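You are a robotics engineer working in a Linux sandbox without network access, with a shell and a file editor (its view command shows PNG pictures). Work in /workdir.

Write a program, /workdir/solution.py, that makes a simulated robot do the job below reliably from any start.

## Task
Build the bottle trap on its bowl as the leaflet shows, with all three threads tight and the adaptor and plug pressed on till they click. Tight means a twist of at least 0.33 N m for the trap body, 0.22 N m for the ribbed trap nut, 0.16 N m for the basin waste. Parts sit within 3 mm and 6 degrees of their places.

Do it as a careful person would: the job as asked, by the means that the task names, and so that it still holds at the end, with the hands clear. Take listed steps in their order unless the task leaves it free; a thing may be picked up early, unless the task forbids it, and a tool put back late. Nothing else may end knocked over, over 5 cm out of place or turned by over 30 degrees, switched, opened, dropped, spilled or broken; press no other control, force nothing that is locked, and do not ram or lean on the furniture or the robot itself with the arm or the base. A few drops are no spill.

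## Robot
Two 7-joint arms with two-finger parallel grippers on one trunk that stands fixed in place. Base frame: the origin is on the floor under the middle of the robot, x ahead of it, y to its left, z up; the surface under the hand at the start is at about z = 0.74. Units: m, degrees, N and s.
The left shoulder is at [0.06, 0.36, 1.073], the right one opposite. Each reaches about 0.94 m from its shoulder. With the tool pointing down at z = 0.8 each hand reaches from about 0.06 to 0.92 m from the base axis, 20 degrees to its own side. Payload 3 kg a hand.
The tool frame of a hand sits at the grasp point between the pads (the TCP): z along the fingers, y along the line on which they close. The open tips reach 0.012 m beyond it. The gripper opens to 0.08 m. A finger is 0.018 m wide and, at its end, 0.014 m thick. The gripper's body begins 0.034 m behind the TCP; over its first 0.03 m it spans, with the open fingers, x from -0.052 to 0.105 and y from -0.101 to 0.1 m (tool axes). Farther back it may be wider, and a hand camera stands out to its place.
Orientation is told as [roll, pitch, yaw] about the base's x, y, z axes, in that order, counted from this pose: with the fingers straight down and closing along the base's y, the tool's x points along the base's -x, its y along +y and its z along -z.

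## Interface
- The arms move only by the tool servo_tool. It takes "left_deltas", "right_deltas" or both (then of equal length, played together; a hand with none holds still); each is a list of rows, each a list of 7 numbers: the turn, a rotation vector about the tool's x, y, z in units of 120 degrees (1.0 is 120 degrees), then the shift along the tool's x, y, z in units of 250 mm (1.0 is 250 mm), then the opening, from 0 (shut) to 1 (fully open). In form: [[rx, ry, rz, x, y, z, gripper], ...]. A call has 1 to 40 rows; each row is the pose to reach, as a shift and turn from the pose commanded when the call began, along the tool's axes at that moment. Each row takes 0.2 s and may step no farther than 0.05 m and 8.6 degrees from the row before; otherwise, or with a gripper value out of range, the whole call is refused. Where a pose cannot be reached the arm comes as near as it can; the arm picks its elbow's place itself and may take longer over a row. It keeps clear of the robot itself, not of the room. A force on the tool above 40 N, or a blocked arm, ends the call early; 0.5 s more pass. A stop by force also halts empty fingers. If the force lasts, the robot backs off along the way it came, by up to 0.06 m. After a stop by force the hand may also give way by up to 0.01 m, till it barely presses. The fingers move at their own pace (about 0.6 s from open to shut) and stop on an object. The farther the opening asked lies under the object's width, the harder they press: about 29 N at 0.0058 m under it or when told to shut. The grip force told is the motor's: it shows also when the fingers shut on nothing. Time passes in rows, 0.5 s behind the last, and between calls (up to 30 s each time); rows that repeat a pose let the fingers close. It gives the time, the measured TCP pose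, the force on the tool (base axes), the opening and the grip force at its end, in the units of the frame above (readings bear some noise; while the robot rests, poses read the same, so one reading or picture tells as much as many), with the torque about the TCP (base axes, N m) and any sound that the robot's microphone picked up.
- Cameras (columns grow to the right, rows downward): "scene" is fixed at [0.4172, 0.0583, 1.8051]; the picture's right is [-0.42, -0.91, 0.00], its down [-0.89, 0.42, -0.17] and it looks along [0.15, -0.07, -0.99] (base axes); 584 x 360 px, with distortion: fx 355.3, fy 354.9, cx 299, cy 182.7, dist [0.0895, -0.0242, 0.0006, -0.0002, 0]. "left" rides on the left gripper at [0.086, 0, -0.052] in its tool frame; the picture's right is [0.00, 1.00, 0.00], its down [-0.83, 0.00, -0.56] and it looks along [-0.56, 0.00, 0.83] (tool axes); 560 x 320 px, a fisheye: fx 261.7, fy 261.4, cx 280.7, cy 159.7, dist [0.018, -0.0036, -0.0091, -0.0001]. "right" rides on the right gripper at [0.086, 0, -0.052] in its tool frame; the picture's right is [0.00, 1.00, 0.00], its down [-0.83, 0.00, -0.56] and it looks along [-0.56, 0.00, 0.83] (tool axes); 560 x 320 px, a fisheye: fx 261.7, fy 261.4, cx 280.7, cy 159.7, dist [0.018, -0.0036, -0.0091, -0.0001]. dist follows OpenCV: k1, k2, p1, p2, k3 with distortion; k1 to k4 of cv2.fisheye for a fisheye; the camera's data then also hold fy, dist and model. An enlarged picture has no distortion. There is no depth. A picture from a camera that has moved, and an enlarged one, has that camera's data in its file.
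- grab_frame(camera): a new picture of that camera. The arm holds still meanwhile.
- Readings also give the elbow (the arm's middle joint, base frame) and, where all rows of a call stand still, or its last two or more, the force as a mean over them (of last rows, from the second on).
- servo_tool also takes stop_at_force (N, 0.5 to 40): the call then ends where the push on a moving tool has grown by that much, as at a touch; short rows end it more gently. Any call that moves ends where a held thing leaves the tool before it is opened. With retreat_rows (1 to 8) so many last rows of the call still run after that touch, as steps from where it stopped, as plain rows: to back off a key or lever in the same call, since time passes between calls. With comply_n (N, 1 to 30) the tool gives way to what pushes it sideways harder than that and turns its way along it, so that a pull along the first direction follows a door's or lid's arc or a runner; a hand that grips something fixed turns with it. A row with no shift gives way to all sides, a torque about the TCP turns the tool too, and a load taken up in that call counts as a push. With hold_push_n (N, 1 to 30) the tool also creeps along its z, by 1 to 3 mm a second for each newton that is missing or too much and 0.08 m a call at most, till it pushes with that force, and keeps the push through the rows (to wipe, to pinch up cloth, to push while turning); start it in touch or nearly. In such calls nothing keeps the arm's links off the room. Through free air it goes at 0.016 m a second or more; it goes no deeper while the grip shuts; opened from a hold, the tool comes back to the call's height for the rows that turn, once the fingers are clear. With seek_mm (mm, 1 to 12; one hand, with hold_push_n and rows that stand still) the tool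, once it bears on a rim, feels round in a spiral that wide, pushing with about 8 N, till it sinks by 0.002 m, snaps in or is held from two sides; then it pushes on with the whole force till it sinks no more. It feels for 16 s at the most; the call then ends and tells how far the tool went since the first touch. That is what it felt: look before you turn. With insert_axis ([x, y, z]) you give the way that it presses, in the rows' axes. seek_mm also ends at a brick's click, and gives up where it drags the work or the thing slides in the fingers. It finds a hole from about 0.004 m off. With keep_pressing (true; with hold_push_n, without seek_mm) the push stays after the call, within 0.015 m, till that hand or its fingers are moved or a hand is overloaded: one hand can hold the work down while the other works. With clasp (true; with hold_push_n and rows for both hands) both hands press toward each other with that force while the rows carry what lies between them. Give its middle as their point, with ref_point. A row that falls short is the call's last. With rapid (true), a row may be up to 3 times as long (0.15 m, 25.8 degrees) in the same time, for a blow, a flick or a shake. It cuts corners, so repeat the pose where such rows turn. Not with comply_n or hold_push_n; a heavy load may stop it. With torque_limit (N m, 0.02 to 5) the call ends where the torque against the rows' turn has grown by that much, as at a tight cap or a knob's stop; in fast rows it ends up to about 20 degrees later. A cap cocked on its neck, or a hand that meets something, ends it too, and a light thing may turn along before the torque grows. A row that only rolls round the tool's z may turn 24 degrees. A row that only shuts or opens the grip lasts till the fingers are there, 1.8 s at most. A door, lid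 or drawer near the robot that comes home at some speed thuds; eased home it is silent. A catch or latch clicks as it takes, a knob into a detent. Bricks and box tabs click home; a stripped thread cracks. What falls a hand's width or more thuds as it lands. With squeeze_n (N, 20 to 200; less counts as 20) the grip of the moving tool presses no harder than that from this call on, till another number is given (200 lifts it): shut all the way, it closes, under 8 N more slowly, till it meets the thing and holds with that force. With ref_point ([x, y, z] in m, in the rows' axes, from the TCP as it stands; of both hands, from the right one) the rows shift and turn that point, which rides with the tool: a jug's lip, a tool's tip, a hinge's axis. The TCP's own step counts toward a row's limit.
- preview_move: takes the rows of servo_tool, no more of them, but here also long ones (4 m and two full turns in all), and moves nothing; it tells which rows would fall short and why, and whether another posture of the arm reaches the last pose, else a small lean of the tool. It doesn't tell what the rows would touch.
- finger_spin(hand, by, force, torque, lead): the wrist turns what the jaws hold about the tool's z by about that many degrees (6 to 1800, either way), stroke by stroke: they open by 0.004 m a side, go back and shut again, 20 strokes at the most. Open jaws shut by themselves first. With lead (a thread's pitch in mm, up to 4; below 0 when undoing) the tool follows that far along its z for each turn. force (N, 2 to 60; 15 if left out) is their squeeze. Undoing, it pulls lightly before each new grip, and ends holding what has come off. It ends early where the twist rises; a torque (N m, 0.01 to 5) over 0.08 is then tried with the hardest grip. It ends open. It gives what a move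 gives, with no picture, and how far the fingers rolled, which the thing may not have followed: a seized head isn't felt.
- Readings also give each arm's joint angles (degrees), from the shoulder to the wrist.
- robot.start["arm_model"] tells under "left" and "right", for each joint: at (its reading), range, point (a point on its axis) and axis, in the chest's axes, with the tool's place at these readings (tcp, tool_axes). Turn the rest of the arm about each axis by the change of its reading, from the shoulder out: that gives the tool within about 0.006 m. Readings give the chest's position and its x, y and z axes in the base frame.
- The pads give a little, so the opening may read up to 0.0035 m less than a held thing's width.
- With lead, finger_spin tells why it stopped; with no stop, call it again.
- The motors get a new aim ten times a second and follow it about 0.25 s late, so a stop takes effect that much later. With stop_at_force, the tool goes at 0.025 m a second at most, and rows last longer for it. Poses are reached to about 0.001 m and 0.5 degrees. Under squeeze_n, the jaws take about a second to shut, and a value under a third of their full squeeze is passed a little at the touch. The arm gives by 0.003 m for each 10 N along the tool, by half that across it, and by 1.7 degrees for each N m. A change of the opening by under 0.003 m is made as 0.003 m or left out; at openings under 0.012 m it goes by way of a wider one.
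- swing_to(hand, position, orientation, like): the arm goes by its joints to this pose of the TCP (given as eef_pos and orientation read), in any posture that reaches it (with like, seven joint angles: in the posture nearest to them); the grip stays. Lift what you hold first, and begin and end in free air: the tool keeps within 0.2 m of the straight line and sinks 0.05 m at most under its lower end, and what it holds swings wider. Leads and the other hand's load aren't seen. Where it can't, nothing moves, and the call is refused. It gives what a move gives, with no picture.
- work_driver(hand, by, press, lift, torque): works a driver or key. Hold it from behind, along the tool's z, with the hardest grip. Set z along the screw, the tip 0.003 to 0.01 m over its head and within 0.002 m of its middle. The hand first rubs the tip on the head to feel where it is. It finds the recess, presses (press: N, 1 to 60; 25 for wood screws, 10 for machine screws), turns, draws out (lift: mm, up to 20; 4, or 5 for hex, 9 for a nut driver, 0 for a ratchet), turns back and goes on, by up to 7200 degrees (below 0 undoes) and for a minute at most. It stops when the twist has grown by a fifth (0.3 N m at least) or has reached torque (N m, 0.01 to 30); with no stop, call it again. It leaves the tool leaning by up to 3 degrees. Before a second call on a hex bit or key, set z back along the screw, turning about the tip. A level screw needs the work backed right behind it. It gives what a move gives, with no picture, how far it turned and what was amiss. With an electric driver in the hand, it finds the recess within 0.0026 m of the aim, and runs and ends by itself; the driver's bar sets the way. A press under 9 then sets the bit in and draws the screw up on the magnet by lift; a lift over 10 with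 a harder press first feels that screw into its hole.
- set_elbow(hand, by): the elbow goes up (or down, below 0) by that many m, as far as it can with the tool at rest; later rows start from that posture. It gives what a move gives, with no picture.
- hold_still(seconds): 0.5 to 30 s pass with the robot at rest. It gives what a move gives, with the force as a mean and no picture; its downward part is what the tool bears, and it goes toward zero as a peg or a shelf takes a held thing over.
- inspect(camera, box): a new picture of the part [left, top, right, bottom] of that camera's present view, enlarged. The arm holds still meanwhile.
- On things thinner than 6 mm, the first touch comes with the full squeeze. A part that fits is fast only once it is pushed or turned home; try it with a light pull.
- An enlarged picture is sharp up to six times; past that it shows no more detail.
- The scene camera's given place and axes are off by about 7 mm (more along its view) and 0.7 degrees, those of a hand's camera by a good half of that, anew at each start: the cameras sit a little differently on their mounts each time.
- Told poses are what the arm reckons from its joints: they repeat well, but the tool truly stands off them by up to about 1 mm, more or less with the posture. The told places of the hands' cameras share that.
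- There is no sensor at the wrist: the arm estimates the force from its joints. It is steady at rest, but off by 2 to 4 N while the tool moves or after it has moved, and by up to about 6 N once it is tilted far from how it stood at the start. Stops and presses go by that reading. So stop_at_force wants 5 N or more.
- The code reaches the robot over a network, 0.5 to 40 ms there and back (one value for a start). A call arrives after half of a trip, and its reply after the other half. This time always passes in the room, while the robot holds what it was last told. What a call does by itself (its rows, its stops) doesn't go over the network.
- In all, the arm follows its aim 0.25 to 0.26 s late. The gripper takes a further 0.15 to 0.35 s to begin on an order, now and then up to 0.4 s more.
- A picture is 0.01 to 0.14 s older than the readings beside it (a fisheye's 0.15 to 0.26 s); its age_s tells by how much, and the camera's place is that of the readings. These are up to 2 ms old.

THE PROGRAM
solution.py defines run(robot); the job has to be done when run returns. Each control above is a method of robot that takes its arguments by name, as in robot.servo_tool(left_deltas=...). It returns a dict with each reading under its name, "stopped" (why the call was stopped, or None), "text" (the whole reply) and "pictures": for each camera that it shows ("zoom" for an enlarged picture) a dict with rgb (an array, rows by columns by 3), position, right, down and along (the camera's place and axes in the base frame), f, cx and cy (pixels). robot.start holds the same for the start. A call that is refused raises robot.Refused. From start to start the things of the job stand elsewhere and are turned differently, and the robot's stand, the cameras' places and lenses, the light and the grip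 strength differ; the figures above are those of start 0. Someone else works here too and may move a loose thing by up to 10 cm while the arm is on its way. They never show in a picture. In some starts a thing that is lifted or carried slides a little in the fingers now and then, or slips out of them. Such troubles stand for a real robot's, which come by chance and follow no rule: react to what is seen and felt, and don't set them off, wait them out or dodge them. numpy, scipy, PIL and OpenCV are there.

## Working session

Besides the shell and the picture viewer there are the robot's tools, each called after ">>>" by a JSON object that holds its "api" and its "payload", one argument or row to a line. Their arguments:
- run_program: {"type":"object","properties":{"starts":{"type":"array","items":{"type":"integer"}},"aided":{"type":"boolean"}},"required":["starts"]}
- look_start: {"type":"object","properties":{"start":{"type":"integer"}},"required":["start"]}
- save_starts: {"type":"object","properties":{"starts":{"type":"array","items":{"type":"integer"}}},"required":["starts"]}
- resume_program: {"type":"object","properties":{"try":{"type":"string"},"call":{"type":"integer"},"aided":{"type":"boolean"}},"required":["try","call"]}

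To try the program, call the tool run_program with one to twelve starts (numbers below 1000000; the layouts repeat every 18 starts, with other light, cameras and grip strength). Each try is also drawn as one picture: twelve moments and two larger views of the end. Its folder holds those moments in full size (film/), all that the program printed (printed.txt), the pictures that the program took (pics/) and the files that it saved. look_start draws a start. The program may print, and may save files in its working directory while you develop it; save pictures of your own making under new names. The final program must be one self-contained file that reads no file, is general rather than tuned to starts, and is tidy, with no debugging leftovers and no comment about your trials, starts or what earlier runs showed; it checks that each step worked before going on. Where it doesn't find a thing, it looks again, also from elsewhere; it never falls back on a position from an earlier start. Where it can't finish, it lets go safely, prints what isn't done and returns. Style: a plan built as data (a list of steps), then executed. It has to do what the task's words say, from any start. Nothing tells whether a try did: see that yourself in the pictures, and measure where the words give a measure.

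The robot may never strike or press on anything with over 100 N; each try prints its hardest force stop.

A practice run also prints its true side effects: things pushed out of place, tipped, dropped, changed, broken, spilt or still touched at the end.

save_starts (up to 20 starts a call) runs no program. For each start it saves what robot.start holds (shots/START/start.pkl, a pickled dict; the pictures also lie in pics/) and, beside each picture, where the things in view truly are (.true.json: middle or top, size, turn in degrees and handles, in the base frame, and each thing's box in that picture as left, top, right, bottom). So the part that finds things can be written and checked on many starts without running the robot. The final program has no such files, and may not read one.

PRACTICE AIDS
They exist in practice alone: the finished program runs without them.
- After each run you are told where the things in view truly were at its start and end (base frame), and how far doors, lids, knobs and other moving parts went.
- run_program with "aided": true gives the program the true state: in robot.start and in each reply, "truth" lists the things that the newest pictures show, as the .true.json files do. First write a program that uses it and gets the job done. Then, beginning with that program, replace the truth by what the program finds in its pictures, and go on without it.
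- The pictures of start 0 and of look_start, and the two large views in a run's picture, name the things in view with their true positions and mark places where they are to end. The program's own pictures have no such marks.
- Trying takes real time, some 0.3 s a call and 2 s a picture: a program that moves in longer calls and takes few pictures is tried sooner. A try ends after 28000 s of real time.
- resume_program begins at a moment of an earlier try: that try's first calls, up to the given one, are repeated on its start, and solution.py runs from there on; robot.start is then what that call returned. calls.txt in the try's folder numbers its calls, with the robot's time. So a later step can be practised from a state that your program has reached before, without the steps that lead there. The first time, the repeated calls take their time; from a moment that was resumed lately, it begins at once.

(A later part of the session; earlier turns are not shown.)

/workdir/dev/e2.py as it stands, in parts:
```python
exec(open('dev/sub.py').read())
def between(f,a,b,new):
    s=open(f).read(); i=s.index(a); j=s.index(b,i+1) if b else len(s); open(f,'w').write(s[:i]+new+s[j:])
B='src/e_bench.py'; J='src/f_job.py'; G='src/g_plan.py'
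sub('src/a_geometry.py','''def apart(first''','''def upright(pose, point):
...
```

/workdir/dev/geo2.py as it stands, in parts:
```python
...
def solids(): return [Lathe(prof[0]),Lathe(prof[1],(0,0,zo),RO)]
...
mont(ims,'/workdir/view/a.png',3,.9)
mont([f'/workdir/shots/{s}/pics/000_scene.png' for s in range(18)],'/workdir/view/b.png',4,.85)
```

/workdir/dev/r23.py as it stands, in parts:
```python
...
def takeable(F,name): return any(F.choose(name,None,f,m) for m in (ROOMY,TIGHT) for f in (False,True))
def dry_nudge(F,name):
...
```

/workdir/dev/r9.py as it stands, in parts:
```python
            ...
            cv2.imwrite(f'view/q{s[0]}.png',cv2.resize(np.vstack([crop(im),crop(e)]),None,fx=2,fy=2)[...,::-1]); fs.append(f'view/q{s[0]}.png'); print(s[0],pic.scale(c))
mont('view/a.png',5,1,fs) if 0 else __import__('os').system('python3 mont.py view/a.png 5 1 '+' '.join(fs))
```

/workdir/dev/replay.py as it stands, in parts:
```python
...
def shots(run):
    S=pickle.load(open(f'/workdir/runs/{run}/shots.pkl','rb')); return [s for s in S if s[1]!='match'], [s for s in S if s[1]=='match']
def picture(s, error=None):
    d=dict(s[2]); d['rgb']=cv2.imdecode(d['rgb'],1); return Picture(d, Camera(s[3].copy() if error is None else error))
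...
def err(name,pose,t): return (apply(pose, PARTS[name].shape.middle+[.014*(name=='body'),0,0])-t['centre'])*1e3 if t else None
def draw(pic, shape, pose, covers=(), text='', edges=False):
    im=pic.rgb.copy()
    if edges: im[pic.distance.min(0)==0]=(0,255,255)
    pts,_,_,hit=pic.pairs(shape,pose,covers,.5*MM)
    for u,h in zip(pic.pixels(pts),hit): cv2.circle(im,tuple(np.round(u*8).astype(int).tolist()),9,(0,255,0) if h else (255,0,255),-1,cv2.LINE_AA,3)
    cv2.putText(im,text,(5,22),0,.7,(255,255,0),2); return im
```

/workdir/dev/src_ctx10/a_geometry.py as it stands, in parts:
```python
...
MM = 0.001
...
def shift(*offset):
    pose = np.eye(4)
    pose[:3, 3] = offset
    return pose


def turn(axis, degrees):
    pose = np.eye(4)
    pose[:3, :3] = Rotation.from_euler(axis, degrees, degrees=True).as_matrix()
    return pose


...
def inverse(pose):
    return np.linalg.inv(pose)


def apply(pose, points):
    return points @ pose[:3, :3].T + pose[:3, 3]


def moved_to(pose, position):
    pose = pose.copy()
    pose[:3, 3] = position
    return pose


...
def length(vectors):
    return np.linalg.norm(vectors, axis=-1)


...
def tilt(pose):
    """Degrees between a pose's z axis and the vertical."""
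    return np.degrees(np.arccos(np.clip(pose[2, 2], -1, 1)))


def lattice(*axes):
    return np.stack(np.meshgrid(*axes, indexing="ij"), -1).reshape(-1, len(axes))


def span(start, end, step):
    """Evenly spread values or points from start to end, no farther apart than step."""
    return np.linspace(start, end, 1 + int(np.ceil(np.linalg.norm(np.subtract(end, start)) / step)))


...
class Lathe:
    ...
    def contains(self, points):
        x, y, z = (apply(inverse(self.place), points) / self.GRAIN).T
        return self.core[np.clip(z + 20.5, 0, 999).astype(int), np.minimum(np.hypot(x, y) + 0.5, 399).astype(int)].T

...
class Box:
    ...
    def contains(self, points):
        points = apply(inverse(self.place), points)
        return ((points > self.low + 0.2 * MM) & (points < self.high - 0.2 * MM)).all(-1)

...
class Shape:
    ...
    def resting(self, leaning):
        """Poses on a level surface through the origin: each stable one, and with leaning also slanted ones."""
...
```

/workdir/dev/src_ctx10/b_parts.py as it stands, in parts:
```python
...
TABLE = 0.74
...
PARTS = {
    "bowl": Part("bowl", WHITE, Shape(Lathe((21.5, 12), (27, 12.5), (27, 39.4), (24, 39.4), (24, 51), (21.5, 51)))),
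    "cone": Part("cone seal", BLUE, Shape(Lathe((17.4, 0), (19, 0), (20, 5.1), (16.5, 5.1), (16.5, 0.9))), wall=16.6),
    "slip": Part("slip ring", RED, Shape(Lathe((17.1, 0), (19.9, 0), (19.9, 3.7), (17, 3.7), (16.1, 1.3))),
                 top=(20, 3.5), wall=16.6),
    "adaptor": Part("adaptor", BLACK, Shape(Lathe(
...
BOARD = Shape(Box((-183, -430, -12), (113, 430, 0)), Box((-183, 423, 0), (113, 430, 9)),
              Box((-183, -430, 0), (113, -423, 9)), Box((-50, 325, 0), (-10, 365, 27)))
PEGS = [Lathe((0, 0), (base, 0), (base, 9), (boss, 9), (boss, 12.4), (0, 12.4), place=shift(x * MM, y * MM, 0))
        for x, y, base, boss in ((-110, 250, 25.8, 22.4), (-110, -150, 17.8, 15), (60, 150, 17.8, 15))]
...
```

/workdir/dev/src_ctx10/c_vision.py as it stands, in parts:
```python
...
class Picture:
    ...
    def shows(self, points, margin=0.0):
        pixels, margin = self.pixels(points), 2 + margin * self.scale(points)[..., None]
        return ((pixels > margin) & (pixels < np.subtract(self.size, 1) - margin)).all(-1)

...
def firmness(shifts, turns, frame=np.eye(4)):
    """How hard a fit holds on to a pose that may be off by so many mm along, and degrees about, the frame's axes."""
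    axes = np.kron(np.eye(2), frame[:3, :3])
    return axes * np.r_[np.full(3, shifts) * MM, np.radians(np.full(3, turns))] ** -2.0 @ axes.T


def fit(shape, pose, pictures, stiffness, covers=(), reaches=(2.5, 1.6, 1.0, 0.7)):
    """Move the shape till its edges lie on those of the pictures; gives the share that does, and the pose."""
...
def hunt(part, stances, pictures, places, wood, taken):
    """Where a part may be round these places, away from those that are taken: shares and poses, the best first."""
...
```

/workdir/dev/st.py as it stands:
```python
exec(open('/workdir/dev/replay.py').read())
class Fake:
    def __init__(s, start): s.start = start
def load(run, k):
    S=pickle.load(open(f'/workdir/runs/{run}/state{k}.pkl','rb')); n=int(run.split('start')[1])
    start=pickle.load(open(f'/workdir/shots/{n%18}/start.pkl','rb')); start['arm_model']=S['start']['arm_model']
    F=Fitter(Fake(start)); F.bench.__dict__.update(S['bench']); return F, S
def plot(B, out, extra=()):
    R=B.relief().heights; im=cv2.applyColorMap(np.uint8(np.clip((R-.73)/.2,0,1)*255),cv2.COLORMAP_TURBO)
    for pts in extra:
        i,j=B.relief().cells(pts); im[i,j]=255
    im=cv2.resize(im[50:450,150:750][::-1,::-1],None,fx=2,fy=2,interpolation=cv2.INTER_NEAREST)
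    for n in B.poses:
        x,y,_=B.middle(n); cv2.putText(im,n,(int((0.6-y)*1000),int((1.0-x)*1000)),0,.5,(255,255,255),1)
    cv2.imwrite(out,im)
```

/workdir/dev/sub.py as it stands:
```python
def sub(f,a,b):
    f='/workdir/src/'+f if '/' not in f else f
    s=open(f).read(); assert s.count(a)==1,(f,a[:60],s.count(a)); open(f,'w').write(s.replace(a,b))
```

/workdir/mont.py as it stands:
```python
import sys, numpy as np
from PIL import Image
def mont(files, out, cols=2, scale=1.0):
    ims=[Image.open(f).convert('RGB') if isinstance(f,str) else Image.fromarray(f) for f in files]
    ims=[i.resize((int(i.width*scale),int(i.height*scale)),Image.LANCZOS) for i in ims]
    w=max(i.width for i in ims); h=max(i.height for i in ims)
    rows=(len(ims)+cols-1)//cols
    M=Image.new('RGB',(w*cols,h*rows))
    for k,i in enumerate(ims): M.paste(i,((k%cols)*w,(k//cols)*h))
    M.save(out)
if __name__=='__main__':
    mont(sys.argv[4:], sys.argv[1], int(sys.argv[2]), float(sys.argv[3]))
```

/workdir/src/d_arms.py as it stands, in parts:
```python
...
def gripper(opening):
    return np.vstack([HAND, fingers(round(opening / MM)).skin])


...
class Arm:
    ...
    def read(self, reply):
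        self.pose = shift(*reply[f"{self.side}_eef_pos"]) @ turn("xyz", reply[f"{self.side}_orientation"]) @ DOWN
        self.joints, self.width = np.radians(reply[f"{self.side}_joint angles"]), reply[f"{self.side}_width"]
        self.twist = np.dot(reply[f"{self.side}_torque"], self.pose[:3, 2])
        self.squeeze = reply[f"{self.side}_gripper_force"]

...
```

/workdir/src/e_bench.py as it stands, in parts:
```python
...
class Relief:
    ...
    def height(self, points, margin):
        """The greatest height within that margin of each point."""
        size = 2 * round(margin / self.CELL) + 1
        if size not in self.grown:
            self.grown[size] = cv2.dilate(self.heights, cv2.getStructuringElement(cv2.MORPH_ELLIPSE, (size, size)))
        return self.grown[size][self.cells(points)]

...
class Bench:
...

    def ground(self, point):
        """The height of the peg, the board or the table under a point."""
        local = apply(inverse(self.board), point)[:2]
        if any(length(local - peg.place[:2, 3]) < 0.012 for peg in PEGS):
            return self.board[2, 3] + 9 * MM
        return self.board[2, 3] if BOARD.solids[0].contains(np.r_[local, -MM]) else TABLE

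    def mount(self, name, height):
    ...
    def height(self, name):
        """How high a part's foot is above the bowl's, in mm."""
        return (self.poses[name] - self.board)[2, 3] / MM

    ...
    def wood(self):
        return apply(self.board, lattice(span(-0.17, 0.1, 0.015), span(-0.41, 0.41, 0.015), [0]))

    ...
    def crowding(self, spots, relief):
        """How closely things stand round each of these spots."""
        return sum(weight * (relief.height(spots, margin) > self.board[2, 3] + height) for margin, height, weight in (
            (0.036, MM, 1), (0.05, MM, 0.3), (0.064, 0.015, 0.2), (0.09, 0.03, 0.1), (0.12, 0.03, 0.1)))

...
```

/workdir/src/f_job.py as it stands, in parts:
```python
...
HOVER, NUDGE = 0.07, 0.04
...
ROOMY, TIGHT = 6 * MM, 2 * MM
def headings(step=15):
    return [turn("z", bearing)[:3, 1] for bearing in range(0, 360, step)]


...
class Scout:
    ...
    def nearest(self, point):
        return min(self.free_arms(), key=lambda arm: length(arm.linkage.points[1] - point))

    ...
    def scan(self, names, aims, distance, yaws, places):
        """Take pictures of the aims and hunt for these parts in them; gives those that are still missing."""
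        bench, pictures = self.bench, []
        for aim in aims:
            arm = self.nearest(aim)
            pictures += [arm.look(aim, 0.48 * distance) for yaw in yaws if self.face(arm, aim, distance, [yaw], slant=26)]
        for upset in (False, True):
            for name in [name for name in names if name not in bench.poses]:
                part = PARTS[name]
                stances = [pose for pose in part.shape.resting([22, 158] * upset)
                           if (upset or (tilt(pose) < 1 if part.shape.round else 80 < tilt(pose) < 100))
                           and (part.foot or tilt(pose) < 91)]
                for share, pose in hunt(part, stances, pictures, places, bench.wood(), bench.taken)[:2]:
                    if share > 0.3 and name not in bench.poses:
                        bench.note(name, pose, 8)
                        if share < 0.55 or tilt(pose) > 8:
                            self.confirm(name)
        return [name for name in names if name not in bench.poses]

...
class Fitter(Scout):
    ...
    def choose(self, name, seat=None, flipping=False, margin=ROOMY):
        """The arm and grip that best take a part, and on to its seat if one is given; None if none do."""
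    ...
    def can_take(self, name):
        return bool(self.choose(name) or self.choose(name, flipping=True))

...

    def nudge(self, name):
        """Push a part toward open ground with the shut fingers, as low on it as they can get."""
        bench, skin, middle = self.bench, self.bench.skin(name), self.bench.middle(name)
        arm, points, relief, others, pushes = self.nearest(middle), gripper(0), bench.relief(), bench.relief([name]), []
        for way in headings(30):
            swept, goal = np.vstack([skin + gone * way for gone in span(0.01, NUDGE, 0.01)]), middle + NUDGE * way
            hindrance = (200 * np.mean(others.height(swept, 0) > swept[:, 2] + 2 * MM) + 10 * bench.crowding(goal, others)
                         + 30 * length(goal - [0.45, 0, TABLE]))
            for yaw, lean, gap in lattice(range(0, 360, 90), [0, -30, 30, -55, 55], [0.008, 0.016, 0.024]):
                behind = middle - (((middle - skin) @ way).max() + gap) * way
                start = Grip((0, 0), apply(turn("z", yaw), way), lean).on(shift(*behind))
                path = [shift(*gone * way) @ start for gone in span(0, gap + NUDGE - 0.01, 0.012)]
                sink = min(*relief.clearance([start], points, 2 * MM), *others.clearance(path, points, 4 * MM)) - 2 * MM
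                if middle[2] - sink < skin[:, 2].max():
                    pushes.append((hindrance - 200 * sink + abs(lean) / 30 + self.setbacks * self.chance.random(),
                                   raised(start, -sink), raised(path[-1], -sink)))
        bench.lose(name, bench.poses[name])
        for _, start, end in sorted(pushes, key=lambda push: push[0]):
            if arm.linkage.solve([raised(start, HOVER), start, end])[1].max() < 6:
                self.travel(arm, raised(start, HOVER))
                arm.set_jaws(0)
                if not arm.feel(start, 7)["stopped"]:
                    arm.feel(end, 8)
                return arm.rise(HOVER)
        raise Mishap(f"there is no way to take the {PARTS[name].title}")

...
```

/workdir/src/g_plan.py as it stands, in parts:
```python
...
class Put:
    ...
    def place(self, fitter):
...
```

```bash
cd /workdir && sed -n 160,195p runs/050_start328/log.txt | cut -c1-220; echo; sed -n 148,215p runs/050_start330/log.txt | cut -c1-200 | grep -v choose
```

```text
[118 298s]   . l servo17 [526.1 -44.4 888.1] [ -0.1   0.3 -41.1] w46.0 g0 F[-0.1 -0.7 -0.1] Tz-0.06 q7 8 
[119 298s] ov041_dip share 0.86 moved [-0.9 -0.5  0.2] err [-0.3 -1.6 -0. ] tilt 1/0 true [532. -50. 796.] yaw -62.0 ft [0.772, 0.82]
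[119 298s] done: err [-0.3 -1.6 -0.3] tilt 0/0 true [532. -50. 796.] yaw -62.0 ft [0.772, 0.82]
[119 298s] === 4 put the trap body onto the dip tube (try 0) real 538s cpu 51s
[119 298s] choose body seat   ('right', -30, 0, [0.26, 0.97, 0.0])
[120 304s]   . l servo26 [ 361.3  560.2 1151.2] [ 0.2  0.2 29.7] w46.0 g0 F[ 1.8  0.  -0.2] Tz-0.09 q7 5 
[121 309s]   . r servo20 [ 588.8 -371.7  849.7] [ -0.6  61.3 -13.4] w12.1 g0 F[ 2.4 -2.3 -2.9] Tz0.26 q7 17 
[122 311s]   . r servo2 [ 589.  -372.   850.5] [ -0.6  60.9 -13.4] w58.1 g0 F[ 1.8 -2.2 -3.2] Tz0.11 q7 17 
[123 311s] ov042_body share 0.78 moved [ 0.2 -0.2  0.5] err [-0.8 -0.5 -0.4] tilt 92/92 true [ 558. -349.  778.] yaw 77.0 ft [0.742, 0.813]
[124 312s]   . r servo2 [ 588.7 -371.4  826.3] [  0.5  61.3 -13. ] w58.1 g0 F[ 1.4 -2.8 -2.2] Tz0.15 q7 17 
[125 317s]   . r servo19 [ 588.9 -371.4  781. ] [  0.5  61.3 -13. ] w58.1 g0 F[ 3.8 -1.4 -2.5] Tz0.05 q7 16 
[126 318s]   . r servo3 [ 589.  -371.4  781.2] [  0.6  61.3 -12.9] w39.4 g33 F[ 4.1 -2.3 -2.7] Tz0.03 q7 16 
[127 320s]   . r servo4 [ 588.8 -370.9  811. ] [  0.6  61.3 -12.9] w39.4 g33 F[ 3.8 -2.1 -4.2] Tz0.23 q7 16 
[128 321s]   . r servo25 [ 586.3 -358.1  891.2] [ -5.8  56.4 -16.5] w0.0 g26 F[ 2.8 -1.3 -1.8] Tz0.07 q7 20 stopped in row 4 (right hand): the held thing left the tool; the commanded pose is now the measured one
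[128 321s] MISHAP the trap body slipped out of the fingers
[128 321s] === 4 put the trap body onto the dip tube (try 1) real 564s cpu 53s
[129 325s]   . r servo16 [ 468.2 -308.1  996.4] [ -0.1   0.  -38.2] w0.0 g25 F[ 1.5 -1.3  1.1] Tz-0.03 q7 37 
[131 329s]   . r servo18 [ 470.8 -383.3  996.2] [ 0.   0.  41.8] w0.0 g26 F[2.  0.3 0.3] Tz0.14 q7 -47 
[132 329s] hunt body x48 0.40 5s err [ 2.  -0.7 -0.8] tilt 94/91 true [ 674. -303.  769.] yaw 153.0 ft [0.737, 0.801] []
[133 337s]   . r servo12 [ 677.1 -333.6  881.8] [ 0.   0.  64.4] w0.0 g26 F[ 0.3 -1.6  0. ] Tz0.14 q7 -58 
[134 337s] ov043_body share 0.70 moved [-2.7  0.7 -1.8] err [-0.3 -0.5 -0.2] tilt 92/91 true [ 674. -303.  769.] yaw 153.0 ft [0.737, 0.801]
[134 337s] choose body seat   ('right', -45, 0, [0.87, -0.5, 0.0])
[135 347s]   . r servo40 [ 670.5 -341.2  839.7] [   0.    46.6 -117.4] w0.0 g26 F[ 4.2 -0.2 -0.6] Tz-0.03 q7 48 
[136 347s]   . r servo1 [ 670.4 -341.   839. ] [   0.    46.5 -117.4] w0.0 g26 F[ 4.5 -0.2 -1. ] Tz-0.12 q7 48 
[137 349s]   . r servo2 [ 670.4 -341.   839.1] [   0.    46.5 -117.4] w57.7 g0 F[ 4.6 -0.1 -0.8] Tz-0.11 q7 48 
[138 349s] ov044_body share 0.77 moved [-0.3  0.1 -0.3] err [-0.8 -0.3 -0.4] tilt 91/91 true [ 674. -303.  769.] yaw 153.0 ft [0.737, 0.801]
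[139 350s]   . r servo2 [ 669.6 -340.7  814.2] [   0.    46.5 -117.8] w57.7 g0 F[ 4.7 -0.2  0.5] Tz-0.09 q7 45 
[140 355s]   . r servo19 [ 669.5 -340.8  769. ] [   0.    46.5 -117.8] w57.7 g0 F[ 4.1 -0.2 -0.6] Tz0.15 q7 40 
[141 357s]   . r servo3 [ 669.5 -340.8  768.9] [   0.    46.5 -117.8] w39.0 g32 F[ 3.8 -0.1 -0.4] Tz0.15 q7 40 
[142 358s]   . r servo3 [ 669.6 -340.9  799.4] [   0.1   46.5 -117.8] w39.0 g33 F[ 3.6 -1.1 -1.3] Tz0.10 q7 43 
[143 363s]   . r servo40 [ 632.5 -262.4  913.4] [ 46.1  21.1 -15.9] w21.5 g0 F[ 3.8 -1.9 -0.4] Tz0.16 q7 -13 heard: thud | stopped in row 24 (right hand): the held thing left the tool; the commanded pose is now the measu
[143 363s] MISHAP the trap body slipped out of the fingers
[143 363s] === 4 put the trap body onto the dip tube (try 2) real 620s cpu 60s
[144 366s]   . r servo13 [ 531.9 -185.3  996.3] [  0.   -0.1 -24. ] w0.0 g26 F[ 1.6 -1.1 -0.4] Tz0.08 q7 44 
[146 371s]   . r servo19 [ 552.7 -257.8  996.7] [-0.1  0.  55.9] w0.0 g26 F[ 1.1 -0.2  0.7] Tz0.06 q7 -44 
[147 371s] hunt body x48 0.00 3s err [-3.  -2.3  7. ] tilt 94/110 true [675. -89. 768.] yaw 69.0 ft [0.72, 0.817] [0.0, np.float64(0.0)]

[109 241s] done: err [-0.3  0.2 -0.2] tilt 0/0 true [583.   0. 796.] yaw 88.0 ft [0.772, 0.82]
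[109 241s] === 4 put the trap body onto the dip tube (try 0) real 430s cpu 39s
[110 247s]   . l servo25 [ 361.2  561.3 1149.5] [ 0.1 -0.2 29.7] w46.2 g0 F[ 1.3 -0.4  0.7] Tz0.20 q7 16 
[111 252s]   . r servo22 [ 602.9 -345.2  849.7] [   0.3   46.5 -115.5] w11.9 g0 F[ 2.   3.1 -0.4] Tz-0.07 q7 40 
[112 254s]   . r servo2 [ 602.8 -345.3  849.8] [   0.3   46.5 -115.5] w58.1 g0 F[ 2.   3.1 -0.4] Tz-0.08 q7 40 
[113 254s] ov043_body share 0.83 moved [0.4 0.4 0.4] err [ 0.3  0.7 -1. ] tilt 92/92 true [ 630. -320.  778.] yaw -26.0 ft [0.742, 0.813]
[114 255s]   . r servo2 [ 601.8 -344.   826.4] [   0.3   46.6 -116. ] w58.1 g0 F[ 0.7  3.2 -1.3] Tz-0.04 q7 37 
[115 260s]   . r servo19 [ 602.9 -344.8  781.4] [   0.1   47.  -116.2] w58.1 g0 F[ 3.4  1.9 -1. ] Tz-0.07 q7 32 
[116 262s]   . r servo3 [ 602.8 -344.7  781.3] [   0.    47.  -116.2] w39.3 g31 F[ 3.3  1.8 -1.1] Tz-0.05 q7 32 
[117 263s]   . r servo4 [ 602.6 -344.6  810.7] [   0.    47.  -116.2] w39.3 g31 F[ 1.9  3.  -2.5] Tz-0.00 q7 35 
[118 265s]   . r servo40 [ 601.8 -344.6  885.9] [   4.3   47.5 -108.7] w1.7 g0 F[ 2.9  2.7 -0.5] Tz0.05 q7 40 stopped in row 4 (right hand): the held thing left the tool; the commanded pose is now the
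[118 265s] MISHAP the trap body slipped out of the fingers
[118 265s] === 4 put the trap body onto the dip tube (try 1) real 458s cpu 41s
[119 269s]   . r servo17 [ 579.  -245.6  996.7] [ -0.1  -0.2 -32. ] w0.0 g24 F[ 0.2  1.3 -1.7] Tz-0.07 q7 44 
[121 274s]   . r servo19 [ 589.3 -320.8  996.7] [-0.1 -0.1 48.2] w0.0 g25 F[ 0.9  3.  -1.1] Tz-0.07 q7 -44 
[122 274s] hunt body x48 0.48 5s err [ 0.7  0.9 -1.8] tilt 91/91 true [ 800. -317.  766.] yaw -124.0 ft [0.73, 0.801] [np.float64(0.0), np.float64(0.0)]
[123 281s]   . r servo11 [ 783.  -306.7  880. ] [ 0.1 -0.1  4.2] w0.0 g24 F[ 2.   2.7 -1.2] Tz-0.13 q7 -4 
[124 281s] ov044_body share 0.82 moved [-0.5 -0.6  1.3] err [ 0.2  0.3 -0.4] tilt 91/91 true [ 800. -317.  766.] yaw -124.0 ft [0.73, 0.801]
[125 288s]   . r servo18 [ 739.5 -305.6  836.5] [-0.1  0.2 90. ] w0.0 g24 F[ 1.   1.1 -2.9] Tz-0.12 q7 -82 
[126 293s]   . r servo27 [ 739.4 -305.9  766.4] [-0.1  0.2 89.9] w0.0 g24 F[ 0.1  1.7 -0.8] Tz-0.12 q7 -81 
[127 298s]   . r servo22 [ 793.2 -305.   766. ] [-0.1  0.2 90. ] w0.0 g24 F[-1.9  0.3 -1. ] Tz-0.01 q7 -82 
[128 300s]   . r servo6 [ 793.2 -305.2  836.4] [-0.1  0.2 89.9] w0.0 g24 F[1.5 0.2 0.8] Tz-0.01 q7 -82 
[129 306s]   . r servo25 [ 793.2 -290.7  996.4] [ -0.2   0.  -37.6] w0.0 g24 F[-1.6  0.9 -2.9] Tz-0.06 q7 38 
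[131 310s]   . r servo18 [ 796.  -365.7  996.3] [ 0.1  0.2 42.4] w0.0 g24 F[-1.2  2.7 -1.2] Tz-0.11 q7 -44 
[132 310s] hunt body x48 0.60 3s err [-0.3  0.5 -1.7] tilt 91/92 true [ 831. -328.  766.] yaw -152.0 ft [0.73, 0.801] [0.0, np.float64(0.0)]
[133 315s]   . r servo8 [ 830.9 -344.5  879.8] [ 0.1 -0.2 62.8] w0.0 g24 F[ 1.9  0.9 -0.2] Tz-0.11 q7 -62 
[134 315s] ov045_body share 0.73 moved [-0.2 -1.2  1.2] err [-0.2 -0.5 -0.9] tilt 92/92 true [ 831. -328.  766.] yaw -152.0 ft [0.73, 0.801]
[135 319s]   . r servo7 [ 805.4 -387.5  823.9] [ 0.1 -0.1 60.2] w0.0 g24 F[ 0.6  0.9 -1.4] Tz-0.04 q7 -63 
[136 325s]   . r servo28 [ 805.8 -387.4  754. ] [ 0.1 -0.1 60.2] w0.0 g24 F[0.9 2.7 0. ] Tz-0.11 q7 -62 
[137 330s]   . r servo19 [ 828.7 -347.1  753.8] [ 0.1 -0.1 60.2] w0.0 g25 F[1.4 1.  0. ] Tz-0.02 q7 -59 
[138 331s]   . r servo6 [ 828.3 -347.2  824.4] [ 0.1 -0.1 60.2] w0.0 g24 F[-0.2  2.2 -1.4] Tz-0.05 q7 -59 
[139 336s]   . r servo22 [ 816.2 -318.1  996.3] [  0.1  -0.2 -39.6] w0.0 g24 F[-0.6 -1.1  0.9] Tz-0.07 q7 37 
[141 341s]   . r servo18 [ 816.  -393.3  996.5] [-0.1  0.2 40.4] w0.0 g24 F[-0.5  1.4 -0.5] Tz0.09 q7 -44 
[142 341s] hunt body x48 0.63 3s err [-0.6  0.5 -2.1] tilt 91/92 true [ 855. -298.  766.] yaw -161.0 ft [0.73, 0.801] [0.0, np.float64(0.0)]
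[143 346s]   . r servo8 [ 856.3 -316.7  879.4] [-0.1 -0.1 64.6] w0.0 g24 F[2.2 1.5 0.4] Tz-0.11 q7 -61 
[144 346s] ov046_body share 0.75 moved [ 0.3 -0.7  1. ] err [-0.3 -0.2 -1. ] tilt 91/92 true [ 855. -298.  766.] yaw -161.0 ft [0.73, 0.801]
[145 351s]   . r servo10 [ 785.6 -293.5  833.6] [ 0.   0.1 90.1] w0.0 g24 F[ 2.   1.4 -0.7] Tz-0.08 q7 -83 
[146 357s]   . r servo28 [ 785.8 -294.   763.9] [ 0.   0.1 90.1] w0.0 g24 F[-0.1  1.6  1.2] Tz-0.08 q7 -83 
[147 362s]   . r servo22 [ 839.1 -293.8  763.7] [ 0.1  0.1 90.1] w0.0 g25 F[ 0.6  3.  -2.2] Tz0.02 q7 -84 
[148 363s]   . r servo6 [ 839.5 -293.8  834.1] [ 0.   0.1 90.1] w0.0 g24 F[ 1.4  0.5 -4.2] Tz0.05 q7 -84 
[149 369s]   . r servo28 [ 834.4 -293.4  996.2] [ -0.1  -0.2 -37.8] w0.0 g25 F[-0.6  1.4 -1.9] Tz-0.16 q7 39 
[151 374s]   . r servo18 [ 837.3 -368.8  996. ] [ 0.1  0.  42.2] w0.0 g25 F[ 1.1  2.  -0.5] Tz0.02 q7 -44 
```

```bash
cd /workdir && grep -h "slipped out" runs/0[3-5]*/printed.txt | sed 's/.*: the //' | sort | uniq -c; for r in runs/0[3-5]*; do n=$(grep -c "slipped out" $r/printed.txt 2>/dev/null); [ "$n" != "0" ] && [ -n "$n" ] && echo $r $(grep "slipped out" $r/printed.txt | sed 's/.*: the //; s/ slipped.*//' | tr '\n' ';'); done; ls runs | wc -l
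```

```text
      3 adaptor slipped out of the fingers.
      4 basin waste slipped out of the fingers.
      7 bowl seal slipped out of the fingers.
      5 cone seal slipped out of the fingers.
      3 dip tube slipped out of the fingers.
      5 inlet pipe slipped out of the fingers.
      5 plug slipped out of the fingers.
      1 slip ring slipped out of the fingers.
      7 trap body slipped out of the fingers.
runs/030_start26 adaptor;
runs/035_start199 basin waste;
runs/035_start204 inlet pipe;inlet pipe;plug;
runs/035_start209 plug;
runs/035_start210 bowl seal;cone seal;slip ring;
runs/036_start199 bowl seal;dip tube;trap body;
runs/036_start201 bowl seal;basin waste;
runs/036_start204 trap body;adaptor;
runs/036_start210 bowl seal;inlet pipe;
runs/036_start212 cone seal;
runs/036_start213 inlet pipe;plug;
runs/036_start215 cone seal;
runs/038_start224 dip tube;
runs/038_start226 dip tube;
runs/039_start230 inlet pipe;
runs/041_start230 adaptor;
runs/044_start252 bowl seal;
runs/046_start303 cone seal;basin waste;
runs/046_start309 bowl seal;
runs/047_start314 bowl seal;trap body;trap body;
runs/047_start321 cone seal;
runs/047_start323 basin waste;plug;
runs/050_start328 trap body;trap body;
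runs/050_start330 trap body;
runs/050_start334 plug;
149
```

```bash
cd /workdir && cat > dev/r24.py <<'EOF'
exec(open('/workdir/dev/st.py').read())
P,M=shots('050_start328')
sel=[s for s in P if 144<=s[0]<=162]
print([(s[0],s[1]) for s in sel])
for s in sel[:2]:
    cv2.imwrite(f'view/b328_{s[0]}.png', cv2.imdecode(s[2]['rgb'],1)[...,::-1])
print([t for t in sel[0][4] if 'body' in t['name']])
print([ (t['name'],t['centre'],t.get('size')) for t in sel[0][4]])
EOF
python3 dev/r24.py; python3 mont.py view/m.png 2 1 view/b328_145.png view/b328_147.png; cat shots/0/pics/*scene*.true.json | head -c 2500
```

```text
[(145, 'right'), (147, 'right'), (150, 'left'), (152, 'left'), (154, 'left'), (157, 'right'), (159, 'right'), (161, 'right')]
[{'name': 'trap body', 'centre': [0.675, -0.089, 0.768], 'size': [0.084, 0.056, 0.076], 'yaw': 69.0, 'tilt': 110, 'foot_top_z': [0.72, 0.817]}]
[('bowl seal', [0.533, -0.049, 0.794], [0.055, 0.055, 0.004]), ('dip tube', [0.532, -0.05, 0.796], [0.046, 0.046, 0.048]), ('inlet pipe', [0.498, 0.043, 0.796], [0.03, 0.032, 0.088]), ('cone seal', [0.423, -0.2, 0.763], [0.039, 0.039, 0.005]), ('slip ring', [0.593, 0.1, 0.763], [0.039, 0.039, 0.004]), ('trap body', [0.675, -0.089, 0.768], [0.084, 0.056, 0.076]), ('ribbed trap nut', [0.493, -0.216, 0.762], [0.048, 0.048, 0.02]), ('waste adaptor', [0.391, -0.373, 0.77], [0.048, 0.048, 0.036]), ('basin waste', [0.515, 0.179, 0.776], [0.057, 0.057, 0.048]), ('click plug', [0.551, 0.312, 0.769], [0.052, 0.052, 0.034]), ('trap bowl', [0.533, -0.05, 0.778], [0.053, 0.053, 0.052]), ('bottle trap board', [0.498, -0.05, 0.759], [0.86, 0.296, 0.039]), ('bottle trap leaflet', [0.8, -0.05, 0.873], [0.42, 0.193, 0.265])]
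{"time_s": 0.0, "things": [{"name": "bowl seal", "centre": [0.573, 0.25, 0.763], "size": [0.055, 0.055, 0.004], "yaw": -90.0, "tilt": 0, "foot_top_z": [0.761, 0.765], "box": [201, 220, 221, 239]}, {"name": "dip tube", "centre": [0.592, -0.042, 0.776], "size": [0.046, 0.046, 0.048], "yaw": -77.0, "tilt": 0, "foot_top_z": [0.752, 0.8], "box": [291, 171, 307, 187]}, {"name": "inlet pipe", "centre": [0.672, 0.113, 0.796], "size": [0.03, 0.032, 0.088], "yaw": -77.0, "tilt": 0, "foot_top_z": [0.752, 0.84], "box": [230, 168, 246, 185]}, {"name": "cone seal", "centre": [0.573, -0.15, 0.763], "size": [0.039, 0.039, 0.005], "yaw": -90.0, "tilt": 0, "foot_top_z": [0.761, 0.766]}, {"name": "slip ring", "centre": [0.743, 0.15, 0.763], "size": [0.039, 0.039, 0.004], "yaw": -90.0, "tilt": 0, "foot_top_z": [0.761, 0.765], "box": [213, 157, 226, 170]}, {"name": "trap body", "centre": [0.637, -0.354, 0.778], "size": [0.084, 0.056, 0.076], "yaw": -26.0, "tilt": 92, "foot_top_z": [0.742, 0.813], "box": [377, 106, 400, 125]}, {"name": "ribbed trap nut", "centre": [0.769, -0.125, 0.762], "size": [0.048, 0.048, 0.02], "yaw": -84.0, "tilt": 0, "foot_top_z": [0.752, 0.772], "box": [290, 109, 306, 126]}, {"name": "waste adaptor", "centre": [0.654, -0.247, 0.77], "size": [0.048, 0.048, 0.036], "yaw": 133.0, "tilt": 0, "foot_top_z": [0.752, 0.788], "box": [342, 123, 355, 139]}, {"name": "basin waste", "centre": [0.753, 0.272, 0.776], "size": [0.057, 0.057, 0.048], "yaw": -96.0, "tilt": 0, "foot_top_z": [0.752, 0.8], "box": [165, 165, 187, 185]}, {"name": "click plug", "centre": [0.551, 0.383, 0.769], "size": [0.052, 0.052, 0.034], "yaw": 106.0, "tilt": 0, "foot_top_z": [0.752, 0.786], "box": [162, 248, 178, 268]}, {"name": "trap bowl", "centre": [0.683, 0.0, 0.778], "size": [0.053, 0.053, 0.052], "yaw":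 -90.0, "tilt": 0, "foot_top_z": [0.752, 0.804], "box": [264, 148, 282, 168]}, {"name": "bottle trap board", "centre": [0.648, 0.0, 0.759], "size": [0.86, 0.296, 0.039], "yaw": -90.0, "tilt": 0, "foot_top_z": [0.74, 0.779], "box": [122, 69, 422, 282]}]}
```

View /workdir/view/m.png

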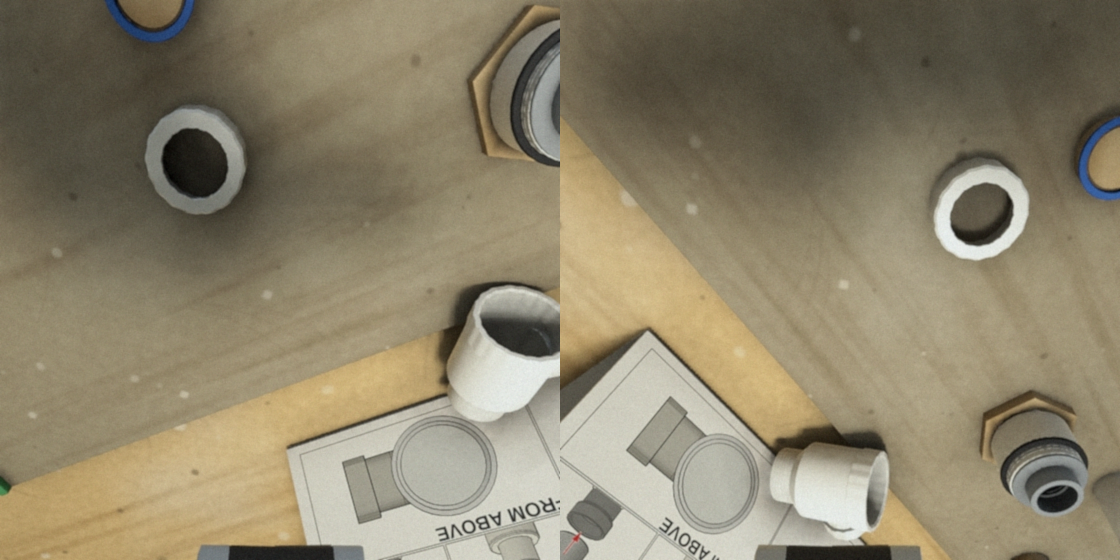

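View /workdir/runs/050_start330/film.png

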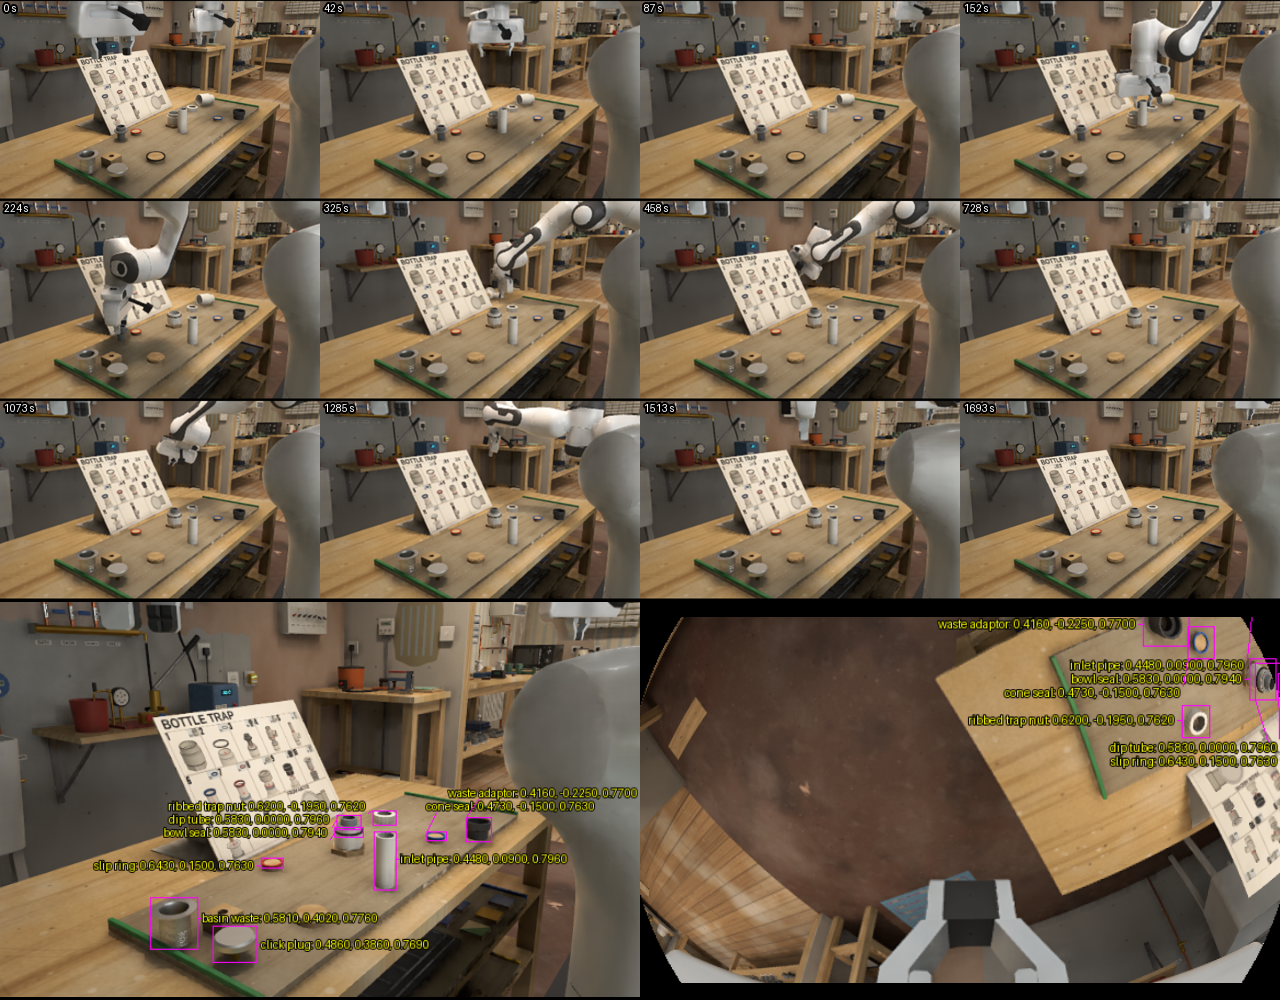

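```bash
cd /workdir && cat > dev/r24.py <<'EOF'
exec(open('/workdir/dev/st.py').read())
P,M=shots('050_start328')
F,S=load('050_start328',4); B=F.bench; del B.poses['body']
sel=[picture(s) for s in P if 144<=s[0]<=162]
part=PARTS['body']; sh=part.shape
t=dict(centre=[.675,-.089,.768])
res=[]
views=[p for p in sel if p.shows(np.array(t['centre']),.03)]
print(len(views))
for bearing in range(-40,41,10):
  for roll in range(0,360,20):
    R=turn('z',bearing)@turn('y',110)@turn('z',roll)
    pose=shift(*t['centre'])@R@shift(-.014,0,-.038)
    s,p=fit(sh,pose,views,firmness(8,10),reaches=(4,3,2,1.5))
    res.append((s,bearing,roll,p))
res.sort(key=lambda r:-r[0])
for s,b,r,p in res[:6]: print(round(s,2),b,r,err('body',p,t),round(tilt(p)),p[:3,0].round(2).tolist())
np.save('dev/body328.npy',res[0][3])
cv2.imwrite('view/m.png',np.hstack([draw(v,sh,res[0][3])[...,::-1] for v in views[:3]]))
EOF
python3 dev/r24.py
```

```text
3
0.45 -30 80 [-1.3 -0.6  0.4] 110 [0.35, 0.9, -0.24]
0.44 -30 60 [-1.5 -0.5  0.3] 110 [0.35, 0.9, -0.25]
0.44 -20 80 [-1.4 -0.5  0.5] 110 [0.35, 0.91, -0.24]
0.37 -20 100 [-0.5 -0.7  3.4] 110 [0.43, 0.9, -0.04]
0.37 -30 100 [-0.  -0.7  3.7] 110 [0.45, 0.9, -0.0]
0.32 -10 80 [-0.9 -0.2 -0.1] 108 [0.3, 0.93, -0.2]
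```

View /workdir/view/m.png

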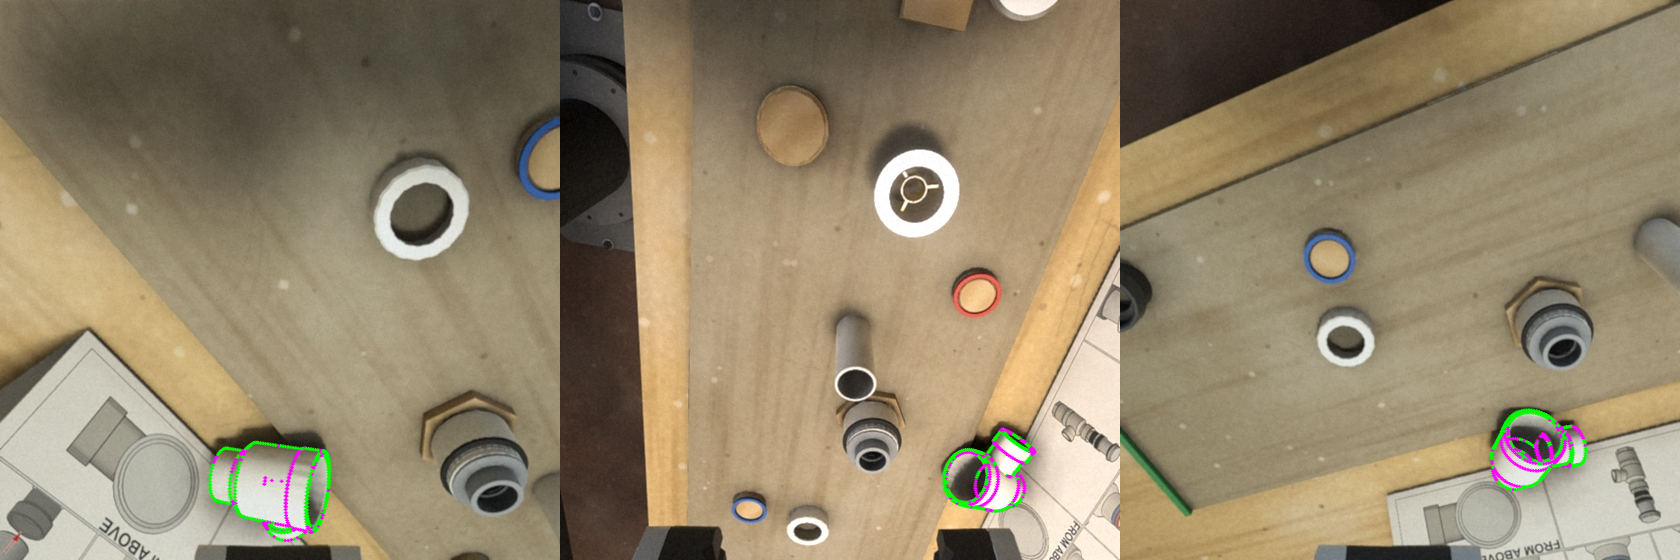

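```bash
cd /workdir && cat > dev/r25.py <<'EOF'
exec(open('/workdir/dev/st.py').read())
P,M=shots('050_start328')
F,S=load('050_start328',4); B=F.bench; del B.poses['body']
part=PARTS['body']; sh=part.shape; t=dict(centre=[.675,-.089,.768])
for lo,hi in ((144,148),(149,162),(163,176)):
    sel=[picture(s) for s in P if lo<=s[0]<=hi]
    places=apply(B.board,lattice(span(-0.27, 0.27, 0.09), span(-0.54, 0.54, 0.09), [0])) if lo>144 else apply(moved_to(B.board,[.6325,-.24,.752]), lattice(*[span(-0.135, 0.135, 0.09)] * 2, [0]))
    st=sh.resting([22,70,110,158]); t0=time.process_time()
    f=hunt(part,st,sel,places,B.wood(),B.taken)
    print(len(st),[(round(s,2),err('body',p,t),round(tilt(p))) for s,p in f[:2]],time.process_time()-t0)
B.poses['body']=np.load('dev/body328.npy')
for m in (ROOMY,TIGHT):
    for f in (False,True):
        c=F.choose('body',None,f,m); print(m,f,c and (c[0].side,c[1]))
plot(B,'view/a.png')
F,S=load('050_start330',4); B=F.bench
pose=[m[10] for m in shots('050_start330')[1] if m[2]=='ov044_body'][0]; np.save('dev/body330.npy',pose)
B.poses['body']=pose; plot(B,'view/b.png'); print(pose.round(2).tolist())
EOF
python3 dev/r25.py; python3 mont.py view/m.png 2 0.7 view/a.png view/b.png
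```

```text
288 [(np.float64(0.52), array([-0.5,  0. , -0.5]), 110), (np.float64(0.2), array([ 30.7, -81. ,  16.1]), 156)] 17.847883981
288 [(np.float64(0.35), array([-3.6,  0.9,  2.4]), 109), (0.0, array([-299.4, -289. ,   -0.3]), 24)] 39.585335409
288 [(np.float64(0.38), array([-4.8, -0.3,  3.1]), 109), (np.float64(0.0), array([-199.6, -116.1,   24.8]), 23)] 32.685863833999996
0.006 False None
0.006 True ('right', Grip(band=(28.4, 5), across=array([-0.5, -0.9,  0. ]), lean=135, pinch=0))
0.002 False None
0.002 True ('right', Grip(band=(28.4, 5), across=array([-0.3, -0.9,  0. ]), lean=135, pinch=0))
[[-0.55, -0.11, -0.83, 0.84], [-0.82, -0.12, 0.56, -0.33], [-0.16, 0.99, -0.02, 0.77], [0.0, 0.0, 0.0, 1.0]]
```

View /workdir/view/m.png

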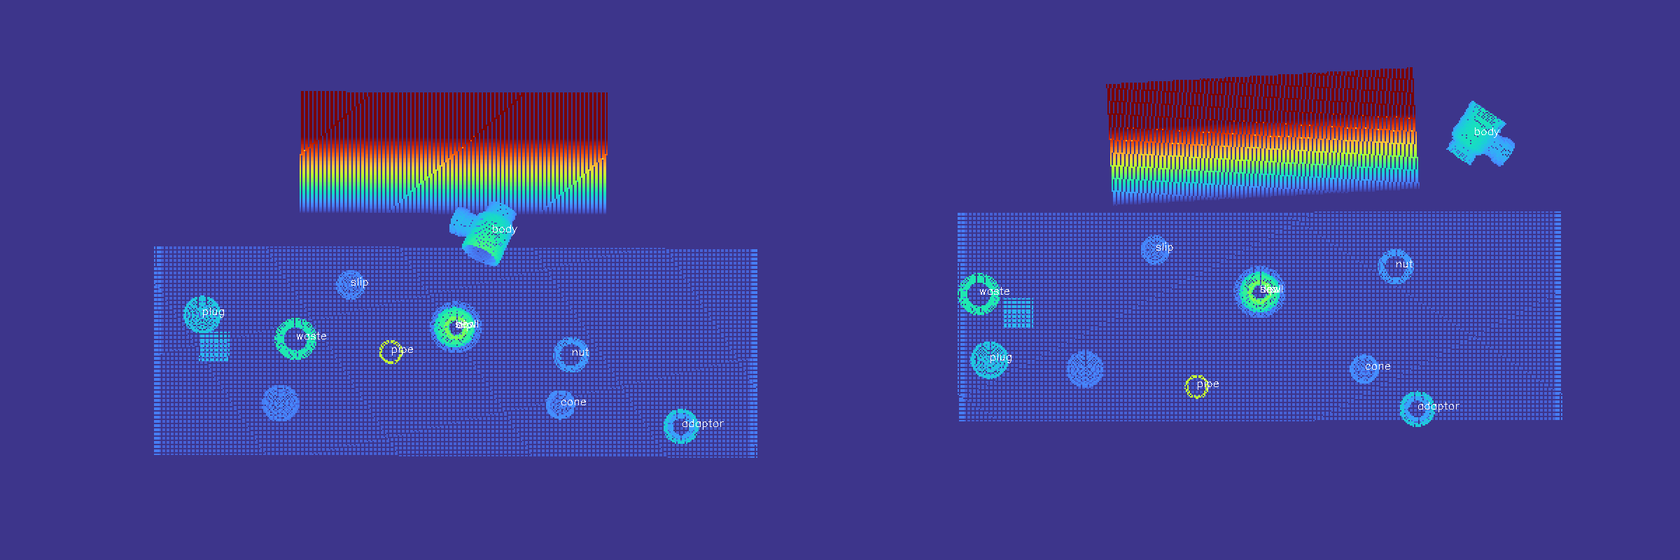

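```bash
cd /workdir
cat > /tmp/e.py <<'EOF'
exec(open('dev/sub.py').read())
sub('f_job.py','part.shape.resting([22, 158] * upset)','part.shape.resting([22, 70, 110, 158] * upset)')
sub('f_job.py','''    def nudge(self, name):
        """Push a part toward open ground with the shut fingers, as low on it as they can get."""
        bench, skin, middle = self.bench, self.bench.skin(name), self.bench.middle(name)
        arm, points, relief, others, pushes = self.nearest(middle), gripper(0), bench.relief(), bench.relief([name]), []
        for way in headings(30):
            swept, goal = np.vstack([skin + gone * way for gone in span(0.01, NUDGE, 0.01)]), middle + NUDGE * way
            hindrance = (200 * np.mean(others.height(swept, 0) > swept[:, 2] + 2 * MM) + 10 * bench.crowding(goal, others)
                         + 30 * length(goal - [0.45, 0, TABLE]))
            for yaw, lean, gap in''','''    def ways_out(self, name):
        """The directions in which a part may be pushed, with what speaks against each. None leads off the board."""
        bench, foresight = self.bench, self.foresight()
        skin, middle, others = bench.skin(name), bench.middle(name), bench.relief([name])
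        for way in headings(30) @ bench.board[:3, :3].T:
            swept, goal = np.vstack([skin + gone * way for gone in span(0.01, NUDGE, 0.01)]), middle + NUDGE * way
            if bench.off_board(goal) < bench.off_board(middle) + MM:
                foresight.bench.poses[name] = shift(*goal - middle) @ bench.poses[name]
                yield way, (200 * np.mean(others.height(swept, 0) > swept[:, 2] + 2 * MM) + 10 * bench.crowding(goal, others)
                            + 30 * length(goal - [0.45, 0, TABLE]) - 15 * foresight.can_take(name))

    def nudge(self, name):
        """Push a part toward open ground with the shut fingers, as low on it as they can get."""
        bench, skin, middle = self.bench, self.bench.skin(name), self.bench.middle(name)
        arm, points, relief, others, pushes = self.nearest(middle), gripper(0), bench.relief(), bench.relief([name]), []
        for way, hindrance in self.ways_out(name):
            for yaw, lean, gap in''')
sub('e_bench.py','''    def ground(self, point):
        """The height of the peg, the board or the table under a point."""
        local = apply(inverse(self.board), point)[:2]
        if any(length(local - peg.place[:2, 3]) < 0.012 for peg in PEGS):
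            return self.board[2, 3] + 9 * MM
        return self.board[2, 3] if BOARD.solids[0].contains(np.r_[local, -MM]) else TABLE
''','''    def off_board(self, point):
        """How far a point lies beside the board."""
        local, slab = apply(inverse(self.board), point), BOARD.solids[0]
        return length((local - np.clip(local, slab.low, slab.high))[:2])

    def ground(self, point):
        """The height of the peg, the board or the table under a point."""
        if any(length((point - (self.board @ peg.place)[:3, 3])[:2]) < 0.012 for peg in PEGS):
            return self.board[2, 3] + 9 * MM
        return TABLE if self.off_board(point) else self.board[2, 3]
''')
EOF
python3 /tmp/e.py
cat > dev/r26.py <<'EOF'
exec(open('/workdir/dev/r23.py').read().split("if sys.argv[1]")[0])
F,S=load('050_start330',4); B=F.bench; B.poses['body']=np.load('dev/body330.npy')
for w,h in F.ways_out('body'): print(w.round(2).tolist(),round(float(h),1))
for _ in range(3):
    if takeable(F,'body'): break
    print(dry_nudge(F,'body'))
F,S=load('047_start323',16); F.bench.poses['plug']=np.load('dev/plug323.npy'); print(takeable(F,'plug'),dry_nudge(F,'plug'))
EOF
python3 dev/r26.py
```

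```text
[-0.0, 1.0, -0.0] 20.4
[-0.5, 0.87, -0.0] 20.0
[-0.87, 0.5, -0.0] 17.0
[-1.0, -0.0, -0.0] 15.3
[-0.87, -0.5, -0.0] 14.8
[-0.5, -0.87, 0.0] 15.4
[0.0, -1.0, 0.0] 14.9
lean 0 tip 742 way 120 2s -> False
lean 30 tip 780 way -180 2s -> False
lean 30 tip 763 way -180 2s -> True
False lean 0 tip 754 way -30 5s -> True
```

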